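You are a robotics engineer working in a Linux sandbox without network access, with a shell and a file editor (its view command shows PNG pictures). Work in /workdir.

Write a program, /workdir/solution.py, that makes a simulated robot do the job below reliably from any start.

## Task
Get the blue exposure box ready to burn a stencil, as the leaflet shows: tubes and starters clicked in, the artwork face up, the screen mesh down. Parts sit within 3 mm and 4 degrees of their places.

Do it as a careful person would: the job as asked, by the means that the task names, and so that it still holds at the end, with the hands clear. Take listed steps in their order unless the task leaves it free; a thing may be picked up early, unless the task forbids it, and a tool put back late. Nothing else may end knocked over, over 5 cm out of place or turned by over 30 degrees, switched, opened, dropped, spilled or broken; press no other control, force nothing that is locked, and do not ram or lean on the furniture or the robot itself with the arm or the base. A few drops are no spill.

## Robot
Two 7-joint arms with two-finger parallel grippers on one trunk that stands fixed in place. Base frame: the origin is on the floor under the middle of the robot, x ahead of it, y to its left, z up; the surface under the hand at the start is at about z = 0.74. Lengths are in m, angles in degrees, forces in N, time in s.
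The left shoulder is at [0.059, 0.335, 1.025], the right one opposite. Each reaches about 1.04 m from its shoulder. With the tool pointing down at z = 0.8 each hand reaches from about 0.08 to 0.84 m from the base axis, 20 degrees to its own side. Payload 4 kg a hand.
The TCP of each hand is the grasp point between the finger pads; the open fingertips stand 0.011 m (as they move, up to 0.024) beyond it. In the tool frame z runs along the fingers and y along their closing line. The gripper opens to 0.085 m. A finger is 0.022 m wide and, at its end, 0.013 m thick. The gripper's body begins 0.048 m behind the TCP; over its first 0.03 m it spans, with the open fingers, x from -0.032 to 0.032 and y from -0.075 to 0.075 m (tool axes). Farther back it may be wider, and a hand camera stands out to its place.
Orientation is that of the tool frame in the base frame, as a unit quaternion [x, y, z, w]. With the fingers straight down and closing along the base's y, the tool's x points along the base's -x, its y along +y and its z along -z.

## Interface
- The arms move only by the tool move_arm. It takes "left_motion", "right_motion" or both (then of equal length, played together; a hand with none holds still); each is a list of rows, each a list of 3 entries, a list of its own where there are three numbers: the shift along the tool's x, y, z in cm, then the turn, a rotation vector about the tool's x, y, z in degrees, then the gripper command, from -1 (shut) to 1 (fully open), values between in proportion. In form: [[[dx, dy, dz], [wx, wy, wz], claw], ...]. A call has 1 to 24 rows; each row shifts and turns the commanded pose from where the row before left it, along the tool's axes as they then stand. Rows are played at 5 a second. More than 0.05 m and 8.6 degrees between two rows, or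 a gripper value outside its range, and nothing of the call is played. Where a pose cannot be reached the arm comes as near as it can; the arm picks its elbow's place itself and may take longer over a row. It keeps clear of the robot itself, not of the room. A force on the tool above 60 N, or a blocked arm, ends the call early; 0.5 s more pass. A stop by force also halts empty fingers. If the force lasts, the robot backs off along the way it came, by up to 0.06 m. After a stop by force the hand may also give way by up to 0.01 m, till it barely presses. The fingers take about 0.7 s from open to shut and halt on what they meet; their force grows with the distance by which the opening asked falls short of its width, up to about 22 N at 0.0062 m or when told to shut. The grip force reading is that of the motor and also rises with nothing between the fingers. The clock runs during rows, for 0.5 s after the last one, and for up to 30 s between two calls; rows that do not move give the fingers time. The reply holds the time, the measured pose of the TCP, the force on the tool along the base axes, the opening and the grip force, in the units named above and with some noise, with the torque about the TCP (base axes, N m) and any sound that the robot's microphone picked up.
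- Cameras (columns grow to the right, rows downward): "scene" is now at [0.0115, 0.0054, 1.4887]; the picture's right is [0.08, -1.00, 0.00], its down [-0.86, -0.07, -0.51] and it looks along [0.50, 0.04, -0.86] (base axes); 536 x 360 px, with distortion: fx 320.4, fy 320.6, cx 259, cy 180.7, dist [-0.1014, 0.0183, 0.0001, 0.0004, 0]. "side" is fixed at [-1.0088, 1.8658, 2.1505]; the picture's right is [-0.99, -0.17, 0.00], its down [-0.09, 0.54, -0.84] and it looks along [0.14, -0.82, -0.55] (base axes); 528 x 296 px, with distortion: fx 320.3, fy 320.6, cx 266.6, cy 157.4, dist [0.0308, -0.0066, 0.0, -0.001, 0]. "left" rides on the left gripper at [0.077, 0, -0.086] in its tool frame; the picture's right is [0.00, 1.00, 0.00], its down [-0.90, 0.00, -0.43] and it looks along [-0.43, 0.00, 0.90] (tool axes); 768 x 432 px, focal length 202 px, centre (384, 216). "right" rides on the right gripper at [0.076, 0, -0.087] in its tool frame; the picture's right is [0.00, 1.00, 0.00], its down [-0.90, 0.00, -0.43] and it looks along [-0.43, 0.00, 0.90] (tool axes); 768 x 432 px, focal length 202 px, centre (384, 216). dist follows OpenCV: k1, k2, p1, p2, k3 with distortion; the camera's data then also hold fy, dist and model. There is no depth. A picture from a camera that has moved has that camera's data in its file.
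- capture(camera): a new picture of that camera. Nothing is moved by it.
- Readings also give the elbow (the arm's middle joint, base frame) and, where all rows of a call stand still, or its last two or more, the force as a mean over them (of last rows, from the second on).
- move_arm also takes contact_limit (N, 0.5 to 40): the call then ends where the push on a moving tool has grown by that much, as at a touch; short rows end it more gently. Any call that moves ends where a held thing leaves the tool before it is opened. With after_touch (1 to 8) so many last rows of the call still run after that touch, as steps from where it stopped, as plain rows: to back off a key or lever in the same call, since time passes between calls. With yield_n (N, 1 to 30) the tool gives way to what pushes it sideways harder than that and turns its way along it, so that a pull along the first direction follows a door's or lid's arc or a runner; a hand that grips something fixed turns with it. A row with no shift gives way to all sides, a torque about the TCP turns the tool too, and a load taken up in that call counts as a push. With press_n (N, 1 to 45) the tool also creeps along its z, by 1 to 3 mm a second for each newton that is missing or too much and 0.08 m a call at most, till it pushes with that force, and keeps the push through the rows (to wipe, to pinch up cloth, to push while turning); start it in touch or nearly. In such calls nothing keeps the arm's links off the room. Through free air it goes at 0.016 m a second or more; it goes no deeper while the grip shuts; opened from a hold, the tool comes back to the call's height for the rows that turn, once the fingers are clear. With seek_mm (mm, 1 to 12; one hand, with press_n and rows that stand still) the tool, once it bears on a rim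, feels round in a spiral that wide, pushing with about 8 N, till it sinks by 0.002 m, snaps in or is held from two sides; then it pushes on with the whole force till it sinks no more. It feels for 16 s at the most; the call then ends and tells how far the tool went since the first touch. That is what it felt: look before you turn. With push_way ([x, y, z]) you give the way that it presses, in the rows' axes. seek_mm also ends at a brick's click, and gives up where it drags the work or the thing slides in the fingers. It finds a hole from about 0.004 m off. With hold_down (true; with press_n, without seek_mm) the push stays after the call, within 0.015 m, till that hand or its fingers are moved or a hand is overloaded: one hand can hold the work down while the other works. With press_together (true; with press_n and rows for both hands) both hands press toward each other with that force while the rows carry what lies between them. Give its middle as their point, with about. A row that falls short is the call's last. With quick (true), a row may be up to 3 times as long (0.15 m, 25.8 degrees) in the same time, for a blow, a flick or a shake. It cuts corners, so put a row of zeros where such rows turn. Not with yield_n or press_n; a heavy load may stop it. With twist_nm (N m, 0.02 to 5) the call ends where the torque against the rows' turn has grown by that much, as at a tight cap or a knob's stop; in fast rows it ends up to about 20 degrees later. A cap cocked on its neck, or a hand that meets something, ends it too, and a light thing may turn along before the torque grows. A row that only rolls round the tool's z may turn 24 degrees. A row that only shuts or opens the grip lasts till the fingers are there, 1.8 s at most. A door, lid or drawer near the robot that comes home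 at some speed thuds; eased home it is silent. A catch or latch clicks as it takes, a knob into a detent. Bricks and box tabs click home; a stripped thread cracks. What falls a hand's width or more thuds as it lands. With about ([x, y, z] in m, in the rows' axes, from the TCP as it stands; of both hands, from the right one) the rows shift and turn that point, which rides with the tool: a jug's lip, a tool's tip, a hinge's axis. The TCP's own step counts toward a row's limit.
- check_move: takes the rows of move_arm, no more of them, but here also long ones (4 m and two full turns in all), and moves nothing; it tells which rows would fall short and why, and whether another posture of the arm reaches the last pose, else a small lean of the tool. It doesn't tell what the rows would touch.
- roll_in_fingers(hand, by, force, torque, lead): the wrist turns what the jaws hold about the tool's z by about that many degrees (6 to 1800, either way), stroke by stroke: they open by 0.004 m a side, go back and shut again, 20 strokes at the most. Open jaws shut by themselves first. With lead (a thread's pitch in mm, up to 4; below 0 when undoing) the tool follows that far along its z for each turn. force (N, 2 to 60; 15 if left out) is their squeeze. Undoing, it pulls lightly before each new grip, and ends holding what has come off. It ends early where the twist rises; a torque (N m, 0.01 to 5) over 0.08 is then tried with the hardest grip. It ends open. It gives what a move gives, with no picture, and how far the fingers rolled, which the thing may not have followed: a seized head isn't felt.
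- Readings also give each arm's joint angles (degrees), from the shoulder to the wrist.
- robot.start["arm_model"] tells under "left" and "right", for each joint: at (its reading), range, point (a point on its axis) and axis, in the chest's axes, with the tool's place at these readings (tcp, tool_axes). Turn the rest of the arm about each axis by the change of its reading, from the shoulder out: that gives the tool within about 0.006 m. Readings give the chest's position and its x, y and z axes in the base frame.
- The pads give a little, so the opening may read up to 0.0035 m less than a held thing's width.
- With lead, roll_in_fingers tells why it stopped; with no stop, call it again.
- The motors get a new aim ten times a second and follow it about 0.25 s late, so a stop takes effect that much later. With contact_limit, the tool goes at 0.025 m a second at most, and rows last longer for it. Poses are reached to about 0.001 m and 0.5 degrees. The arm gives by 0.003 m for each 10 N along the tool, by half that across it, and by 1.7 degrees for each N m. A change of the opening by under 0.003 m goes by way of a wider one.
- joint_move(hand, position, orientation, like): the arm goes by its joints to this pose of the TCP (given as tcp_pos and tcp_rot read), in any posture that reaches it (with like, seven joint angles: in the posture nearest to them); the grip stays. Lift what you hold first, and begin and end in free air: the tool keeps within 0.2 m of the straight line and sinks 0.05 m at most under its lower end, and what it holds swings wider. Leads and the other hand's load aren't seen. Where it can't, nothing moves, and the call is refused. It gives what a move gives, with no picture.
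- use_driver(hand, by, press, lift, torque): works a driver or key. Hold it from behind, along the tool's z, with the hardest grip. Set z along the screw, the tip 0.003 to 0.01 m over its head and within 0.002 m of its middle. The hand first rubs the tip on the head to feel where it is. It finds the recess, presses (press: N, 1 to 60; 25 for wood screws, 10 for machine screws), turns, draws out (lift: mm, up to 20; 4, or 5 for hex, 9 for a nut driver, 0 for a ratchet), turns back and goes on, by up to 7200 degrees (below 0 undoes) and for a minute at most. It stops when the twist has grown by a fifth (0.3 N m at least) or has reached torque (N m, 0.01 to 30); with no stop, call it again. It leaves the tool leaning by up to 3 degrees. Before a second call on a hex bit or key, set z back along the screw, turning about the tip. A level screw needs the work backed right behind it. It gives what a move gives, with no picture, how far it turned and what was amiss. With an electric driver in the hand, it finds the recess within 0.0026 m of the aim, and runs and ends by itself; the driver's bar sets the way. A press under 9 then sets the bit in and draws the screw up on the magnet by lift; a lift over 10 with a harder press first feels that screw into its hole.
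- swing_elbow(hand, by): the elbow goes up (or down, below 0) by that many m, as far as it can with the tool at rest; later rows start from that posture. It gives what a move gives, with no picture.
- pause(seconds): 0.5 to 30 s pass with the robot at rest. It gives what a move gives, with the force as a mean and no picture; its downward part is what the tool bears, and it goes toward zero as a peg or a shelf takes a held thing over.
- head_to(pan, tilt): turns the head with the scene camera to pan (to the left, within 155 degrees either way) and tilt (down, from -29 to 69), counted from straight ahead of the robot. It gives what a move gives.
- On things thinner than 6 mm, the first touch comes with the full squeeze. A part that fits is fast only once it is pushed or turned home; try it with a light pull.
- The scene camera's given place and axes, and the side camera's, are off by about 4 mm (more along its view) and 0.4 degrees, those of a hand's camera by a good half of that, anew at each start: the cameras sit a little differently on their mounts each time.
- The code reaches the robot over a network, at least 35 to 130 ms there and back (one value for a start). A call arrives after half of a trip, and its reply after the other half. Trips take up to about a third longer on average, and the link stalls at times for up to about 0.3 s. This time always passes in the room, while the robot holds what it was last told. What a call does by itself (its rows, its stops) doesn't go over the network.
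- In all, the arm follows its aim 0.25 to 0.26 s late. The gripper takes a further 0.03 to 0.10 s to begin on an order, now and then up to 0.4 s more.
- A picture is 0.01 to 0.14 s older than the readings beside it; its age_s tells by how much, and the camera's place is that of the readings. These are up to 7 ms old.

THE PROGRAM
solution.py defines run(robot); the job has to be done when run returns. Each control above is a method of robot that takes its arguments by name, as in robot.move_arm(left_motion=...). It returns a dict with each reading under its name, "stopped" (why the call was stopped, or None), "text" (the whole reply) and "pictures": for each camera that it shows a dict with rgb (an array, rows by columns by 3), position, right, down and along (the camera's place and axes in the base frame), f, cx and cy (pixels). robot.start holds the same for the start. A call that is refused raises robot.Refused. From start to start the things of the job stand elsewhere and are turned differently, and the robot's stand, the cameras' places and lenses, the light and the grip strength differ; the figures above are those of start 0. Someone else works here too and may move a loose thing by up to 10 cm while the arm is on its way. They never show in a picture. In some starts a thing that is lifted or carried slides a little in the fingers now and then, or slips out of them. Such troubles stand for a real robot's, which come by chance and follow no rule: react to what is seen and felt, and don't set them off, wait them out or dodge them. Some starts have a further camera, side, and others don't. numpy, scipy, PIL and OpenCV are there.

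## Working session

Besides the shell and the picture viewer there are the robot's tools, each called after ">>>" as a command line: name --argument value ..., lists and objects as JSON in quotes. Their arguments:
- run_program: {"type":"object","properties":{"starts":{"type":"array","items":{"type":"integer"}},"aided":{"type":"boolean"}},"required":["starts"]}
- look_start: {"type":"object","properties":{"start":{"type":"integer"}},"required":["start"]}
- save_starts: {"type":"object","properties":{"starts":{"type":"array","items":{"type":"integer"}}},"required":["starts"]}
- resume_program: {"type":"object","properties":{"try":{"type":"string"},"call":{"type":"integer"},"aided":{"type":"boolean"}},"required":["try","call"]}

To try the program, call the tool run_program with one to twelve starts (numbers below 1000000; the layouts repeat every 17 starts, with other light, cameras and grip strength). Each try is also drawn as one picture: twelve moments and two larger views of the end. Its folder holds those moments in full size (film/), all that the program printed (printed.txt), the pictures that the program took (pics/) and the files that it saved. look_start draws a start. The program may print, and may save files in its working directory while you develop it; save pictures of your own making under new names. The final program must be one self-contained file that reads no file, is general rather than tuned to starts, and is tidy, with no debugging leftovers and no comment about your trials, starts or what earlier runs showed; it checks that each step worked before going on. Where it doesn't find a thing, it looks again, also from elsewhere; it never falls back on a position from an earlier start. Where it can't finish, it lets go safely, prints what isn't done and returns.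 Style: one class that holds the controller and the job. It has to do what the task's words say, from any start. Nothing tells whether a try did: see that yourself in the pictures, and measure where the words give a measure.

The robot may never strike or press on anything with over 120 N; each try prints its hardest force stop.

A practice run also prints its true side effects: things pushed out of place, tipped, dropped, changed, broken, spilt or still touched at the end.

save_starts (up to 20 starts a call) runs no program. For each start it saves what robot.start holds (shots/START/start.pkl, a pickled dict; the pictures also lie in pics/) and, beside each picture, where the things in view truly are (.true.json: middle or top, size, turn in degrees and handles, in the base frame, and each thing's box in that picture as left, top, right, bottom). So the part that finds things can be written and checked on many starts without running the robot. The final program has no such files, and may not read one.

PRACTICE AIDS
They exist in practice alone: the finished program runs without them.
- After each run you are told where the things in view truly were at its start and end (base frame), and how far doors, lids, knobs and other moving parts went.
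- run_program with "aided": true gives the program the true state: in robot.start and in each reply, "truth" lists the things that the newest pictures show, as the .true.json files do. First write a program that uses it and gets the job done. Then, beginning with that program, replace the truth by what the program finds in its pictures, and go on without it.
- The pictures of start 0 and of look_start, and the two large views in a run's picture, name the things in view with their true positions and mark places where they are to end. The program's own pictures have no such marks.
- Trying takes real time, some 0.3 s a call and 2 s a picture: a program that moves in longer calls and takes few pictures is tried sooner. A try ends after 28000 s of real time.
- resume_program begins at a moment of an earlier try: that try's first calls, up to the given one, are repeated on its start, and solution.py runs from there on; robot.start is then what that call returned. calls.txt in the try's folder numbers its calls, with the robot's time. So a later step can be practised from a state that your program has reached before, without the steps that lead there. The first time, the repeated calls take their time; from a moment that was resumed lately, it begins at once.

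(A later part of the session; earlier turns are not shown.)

>>> run_program --starts '[148,149,150,151]' --aided false

```text
start 148: the program ran to its end; ended at 836 s after 511 calls; force stops 0; side effects: none; picture: runs/043_start148/film.png
truly, at the start (base frame, m): exposure box middle [0.404, -0.014, 0.771], turned -162.0 degrees; window deck middle [0.508, 0.332, 0.773], turned 2.0 degrees; artwork plate middle [0.292, 0.329, 0.761], turned -91.0 degrees; coated screen middle [0.557, -0.362, 0.767], turned -177.0 degrees; pressure pad middle [0.375, -0.271, 0.775], turned -90.0 degrees; ring weight middle [0.251, 0.156, 0.75], turned 20.0 degrees; ring weight middle [0.578, 0.138, 0.75], turned 84.0 degrees; lamp tube middle [0.256, -0.27, 0.76], turned -90.0 degrees; lamp tube middle [0.308, -0.493, 0.748], turned -175.0 degrees; lamp starter middle [0.412, -0.157, 0.758], turned 172.0 degrees; lamp starter middle [0.504, -0.523, 0.758], turned -51.0 degrees; lamp board middle [0.409, -0.311, 0.75], turned -90.0 degrees; red ink pot middle [0.822, -0.53, 0.784], turned -108.0 degrees; blue ink pot middle [0.772, -0.62, 0.784], turned -111.0 degrees; leaflet middle [0.742, 0.003, 0.873], turned -98.0 degrees; deck board middle [0.392, 0.328, 0.749], turned -91.0 degrees
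truly, at the end (base frame, m): exposure box middle [0.404, -0.014, 0.771], turned -162.0 degrees; window deck middle [0.405, -0.013, 0.81], turned 18.0 degrees; artwork plate middle [0.405, -0.013, 0.805], turned 18.0 degrees; coated screen middle [0.405, -0.012, 0.818], turned -162.0 degrees; pressure pad middle [0.405, -0.013, 0.837], turned -162.0 degrees; ring weight middle [0.445, 0.0, 0.843], turned 124.0 degrees; ring weight middle [0.364, -0.027, 0.843], turned 48.0 degrees; lamp tube middle [0.406, -0.018, 0.774], turned -162.0 degrees; lamp tube middle [0.419, -0.057, 0.774], turned -162.0 degrees; green t-shirt middle [0.448, 0.637, 0.766]; lamp board middle [0.41, -0.311, 0.75], turned -90.0 degrees; deck board middle [0.392, 0.328, 0.749], turned -91.0 degrees
Tube clicked in: 0.4 mm, 0.9 degrees off.
Tube clicked in: 0.4 mm, 0.7 degrees off.
Starter clicked in: 0.4 mm, 2.1 degrees off.
Starter clicked in: 1.6 mm, 3.5 degrees off.
Deck in place: 0.4 mm, 0.0 degrees off.
Artwork in place: 0.7 mm, 0.1 degrees off.
Screen in place: 0.7 mm, 0.2 degrees off.
Pad in place: 1.3 mm, 0.9 degrees off.
Weight in place: 1.1 mm, 0.0 degrees off.
Weight in place: 1.2 mm, 0.0 degrees off.
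The box is ready.

start 149: the program ran to its end; ended at 861 s after 505 calls; force stops 0; side effects: none; picture: runs/043_start149/film.png
truly, at the start (base frame, m): exposure box middle [0.571, 0.153, 0.771], turned -4.0 degrees; window deck middle [0.71, 0.451, 0.769], turned 79.0 degrees; artwork plate middle [0.451, 0.405, 0.761], turned -91.0 degrees; coated screen middle [0.707, -0.232, 0.768], turned -15.0 degrees; pressure pad middle [0.544, -0.16, 0.775], turned -92.0 degrees; ring weight middle [0.451, 0.597, 0.75], turned -88.0 degrees; ring weight middle [0.546, 0.587, 0.75], turned -28.0 degrees; lamp tube middle [0.415, -0.021, 0.753], turned -89.0 degrees; lamp tube middle [0.447, -0.269, 0.756], turned 175.0 degrees; lamp starter middle [0.445, -0.378, 0.758], turned 68.0 degrees; lamp starter middle [0.369, -0.152, 0.758], turned 141.0 degrees; deck board middle [0.551, 0.403, 0.749], turned -91.0 degrees; lamp board middle [0.577, -0.201, 0.75], turned -92.0 degrees
truly, at the end (base frame, m): exposure box middle [0.571, 0.153, 0.771], turned -4.0 degrees; window deck middle [0.571, 0.154, 0.81], turned -4.0 degrees; artwork plate middle [0.571, 0.153, 0.805], turned 176.0 degrees; coated screen middle [0.57, 0.154, 0.818], turned -4.0 degrees; pressure pad middle [0.571, 0.154, 0.837], turned -4.0 degrees; ring weight middle [0.527, 0.157, 0.843], turned -162.0 degrees; ring weight middle [0.613, 0.15, 0.843], turned -104.0 degrees; lamp tube middle [0.574, 0.199, 0.774], turned -4.0 degrees; lamp tube middle [0.571, 0.157, 0.774], turned 176.0 degrees; deck board middle [0.551, 0.403, 0.749], turned -91.0 degrees; lamp board middle [0.577, -0.201, 0.75], turned -92.0 degrees; green t-shirt middle [0.598, 0.737, 0.766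]
Tube clicked in: 2.1 mm, 2.2 degrees off.
Tube clicked in: 0.3 mm, 0.4 degrees off.
Starter clicked in: 1.0 mm, 0.0 degrees off.
Starter clicked in: 1.0 mm, 0.0 degrees off.
Deck in place: 0.4 mm, 0.1 degrees off.
Artwork in place: 0.5 mm, 0.3 degrees off.
Screen in place: 1.1 mm, 0.2 degrees off.
Pad in place: 1.2 mm, 0.0 degrees off.
Weight in place: 1.5 mm, 0.0 degrees off.
Weight in place: 1.1 mm, 0.0 degrees off.
The box is ready.

start 150: the program ran to its end; ended at 823 s after 482 calls; force stops 0; side effects: none; picture: runs/043_start150/film.png
truly, at the start (base frame, m): exposure box middle [0.642, 0.022, 0.771], turned 171.0 degrees; window deck middle [0.626, 0.245, 0.773], turned 10.0 degrees; artwork plate middle [0.464, 0.288, 0.761], turned -81.0 degrees; coated screen middle [0.605, -0.444, 0.76], turned -79.0 degrees; pressure pad middle [0.576, -0.169, 0.775], turned -74.0 degrees; ring weight middle [0.502, 0.417, 0.758], turned 82.0 degrees; ring weight middle [0.382, 0.329, 0.757], turned -51.0 degrees; lamp tube middle [0.398, -0.034, 0.748], turned -114.0 degrees; lamp tube middle [0.528, -0.283, 0.756], turned -2.0 degrees; lamp starter middle [0.4, -0.422, 0.766], turned 156.0 degrees; lamp starter middle [0.471, -0.115, 0.758], turned 130.0 degrees; lamp board middle [0.561, -0.306, 0.75], turned -88.0 degrees; deck board middle [0.563, 0.303, 0.749], turned -81.0 degrees
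truly, at the end (base frame, m): exposure box middle [0.642, 0.022, 0.771], turned 171.0 degrees; window deck middle [0.642, 0.022, 0.81], turned -9.0 degrees; artwork plate middle [0.642, 0.022, 0.805], turned -9.0 degrees; coated screen middle [0.642, 0.022, 0.818], turned -9.0 degrees; pressure pad middle [0.642, 0.022, 0.837], turned 171.0 degrees; ring weight middle [0.6, 0.029, 0.843], turned 112.0 degrees; ring weight middle [0.684, 0.016, 0.843], turned 167.0 degrees; lamp tube middle [0.635, -0.024, 0.774], turned -9.0 degrees; lamp tube middle [0.641, 0.018, 0.774], turned -8.0 degrees; green t-shirt middle [0.598, 0.638, 0.766]; lamp board middle [0.561, -0.306, 0.75], turned -88.0 degrees; deck board middle [0.563, 0.303, 0.749], turned -81.0 degrees
Tube clicked in: 0.4 mm, 0.9 degrees off.
Tube clicked in: 0.3 mm, 0.8 degrees off.
Starter clicked in: 0.7 mm, 0.0 degrees off.
Starter clicked in: 1.4 mm, 0.0 degrees off.
Deck in place: 0.6 mm, 0.1 degrees off.
Artwork in place: 0.5 mm, 0.1 degrees off.
Screen in place: 1.0 mm, 0.0 degrees off.
Pad in place: 1.6 mm, 0.2 degrees off.
Weight in place: 1.7 mm, 0.0 degrees off.
Weight in place: 1.1 mm, 0.0 degrees off.
The box is ready.

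start 151: the program ran to its end; ended at 884 s after 508 calls; force stops 0; side effects: none; picture: runs/043_start151/film.png
truly, at the start (base frame, m): exposure box middle [0.548, 0.15, 0.771], turned 12.0 degrees; window deck middle [0.757, 0.458, 0.773], turned 71.0 degrees; artwork plate middle [0.525, 0.403, 0.761], turned -90.0 degrees; coated screen middle [0.741, -0.253, 0.768], turned 179.0 degrees; pressure pad middle [0.625, -0.414, 0.772], turned 50.0 degrees; ring weight middle [0.48, 0.602, 0.75], turned 162.0 degrees; ring weight middle [0.589, 0.312, 0.758], turned -175.0 degrees; lamp tube middle [0.475, -0.183, 0.76], turned -95.0 degrees; lamp tube middle [0.596, -0.049, 0.748], turned -176.0 degrees; lamp starter middle [0.592, 0.014, 0.758], turned 56.0 degrees; lamp starter middle [0.416, -0.293, 0.758], turned -49.0 degrees; lamp board middle [0.624, -0.236, 0.75], turned -95.0 degrees; deck board middle [0.625, 0.403, 0.749], turned -90.0 degrees
truly, at the end (base frame, m): exposure box middle [0.548, 0.15, 0.771], turned 12.0 degrees; window deck middle [0.547, 0.15, 0.81], turned 12.0 degrees; artwork plate middle [0.547, 0.151, 0.805], turned 12.0 degrees; coated screen middle [0.547, 0.151, 0.818], turned -169.0 degrees; pressure pad middle [0.547, 0.151, 0.837], turned -169.0 degrees; ring weight middle [0.589, 0.158, 0.843], turned 125.0 degrees; ring weight middle [0.505, 0.142, 0.843], turned 124.0 degrees; lamp tube middle [0.547, 0.154, 0.774], turned -168.0 degrees; lamp tube middle [0.538, 0.195, 0.774], turned -168.0 degrees; deck board middle [0.625, 0.403, 0.749], turned -90.0 degrees; lamp board middle [0.624, -0.236, 0.75], turned -95.0 degrees; green t-shirt middle [0.648, 0.738, 0.766]
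Tube clicked in: 0.5 mm, 0.8 degrees off.
Tube clicked in: 0.5 mm, 1.3 degrees off.
Setback: the starter isn't where it was.
Starter clicked in: 1.3 mm, 0.0 degrees off.
Starter clicked in: 0.2 mm, 0.0 degrees off.
Deck in place: 0.5 mm, 0.0 degrees off.
Artwork in place: 1.2 mm, 0.0 degrees off.
Screen in place: 0.9 mm, 0.4 degrees off.
Pad in place: 1.9 mm, 0.9 degrees off.
Weight in place: 1.1 mm, 0.0 degrees off.
Weight in place: 1.3 mm, 0.0 degrees off.
The box is ready.
```

```bash
cd /workdir && cmp solution.py final_042.py && echo same && timeout 100 python chk.py 043 148:0.404,-0.014,-162 149:0.571,0.153,-4 150:0.642,0.022,171 151:0.548,0.15,12 && cp v/a.png v/chk043.png; grep -nE "truth|open\(|np\.load|imwrite|imread|pickle" solution.py; grep -c "^class " solution.py
```

```text
same
148 | 318 | tube 0.7mm 0.6 | tube 1.0mm 0.6 | starter 0.2mm 1.9 | starter 0.2mm 1.6
149 | 288 | tube 0.1mm 0.2 | tube 0.8mm 0.3 | starter 0.6mm 1.3 | starter 1.2mm 0.6
150 | 306 | tube 0.4mm 1.3 | tube 0.9mm 0.2 | starter 1.0mm 1.3 | starter 0.3mm 1.6
151 | 287 | tube 0.6mm 0.8 | tube 0.5mm 0.6 | starter 0.2mm 1.0 | starter 1.1mm 0.7
1
```

View /workdir/v/chk042.png

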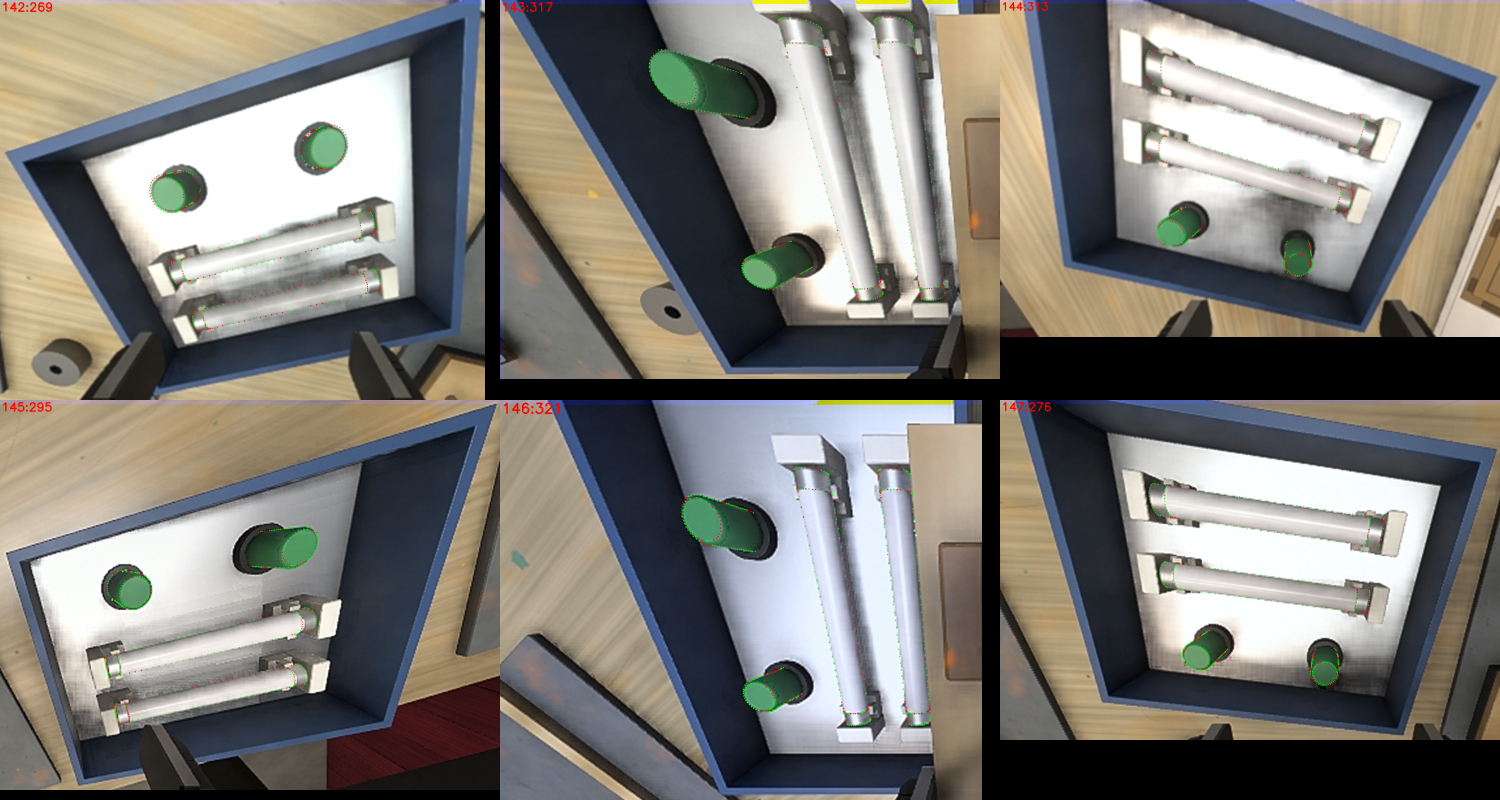

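View /workdir/runs/042_start145/film.png

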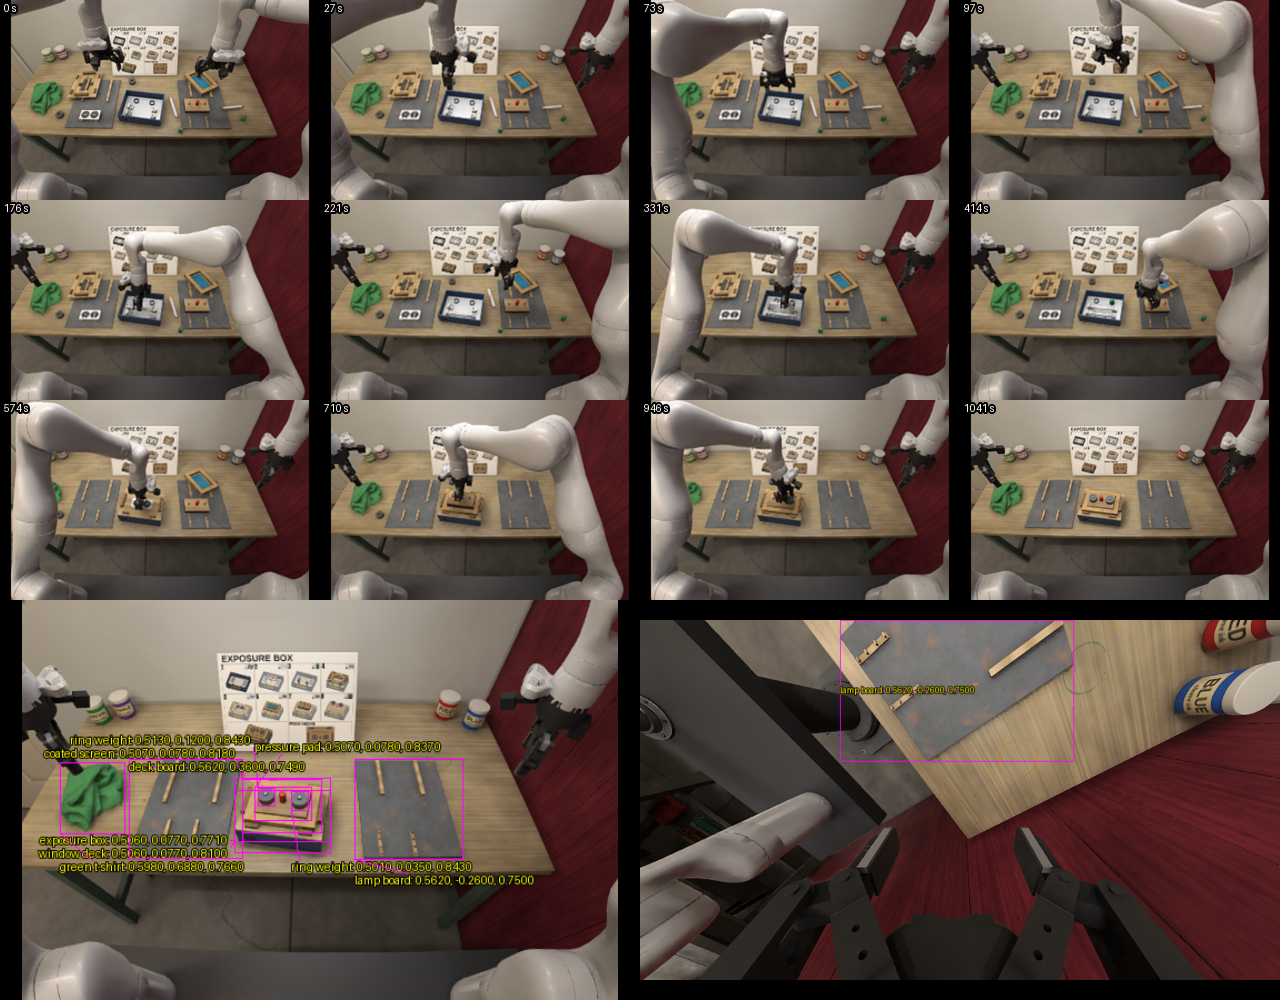

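View /workdir/v/chk043.png

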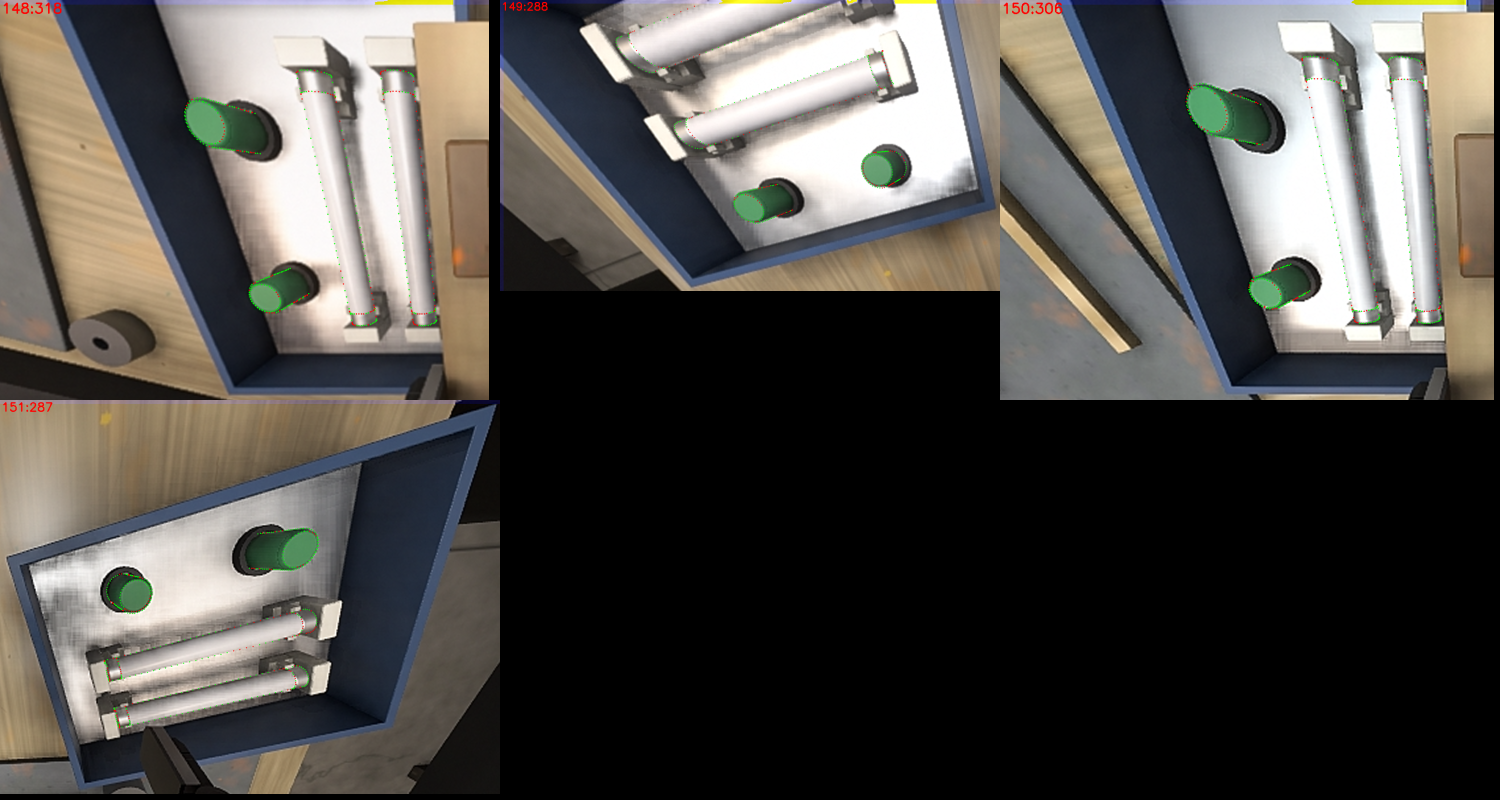

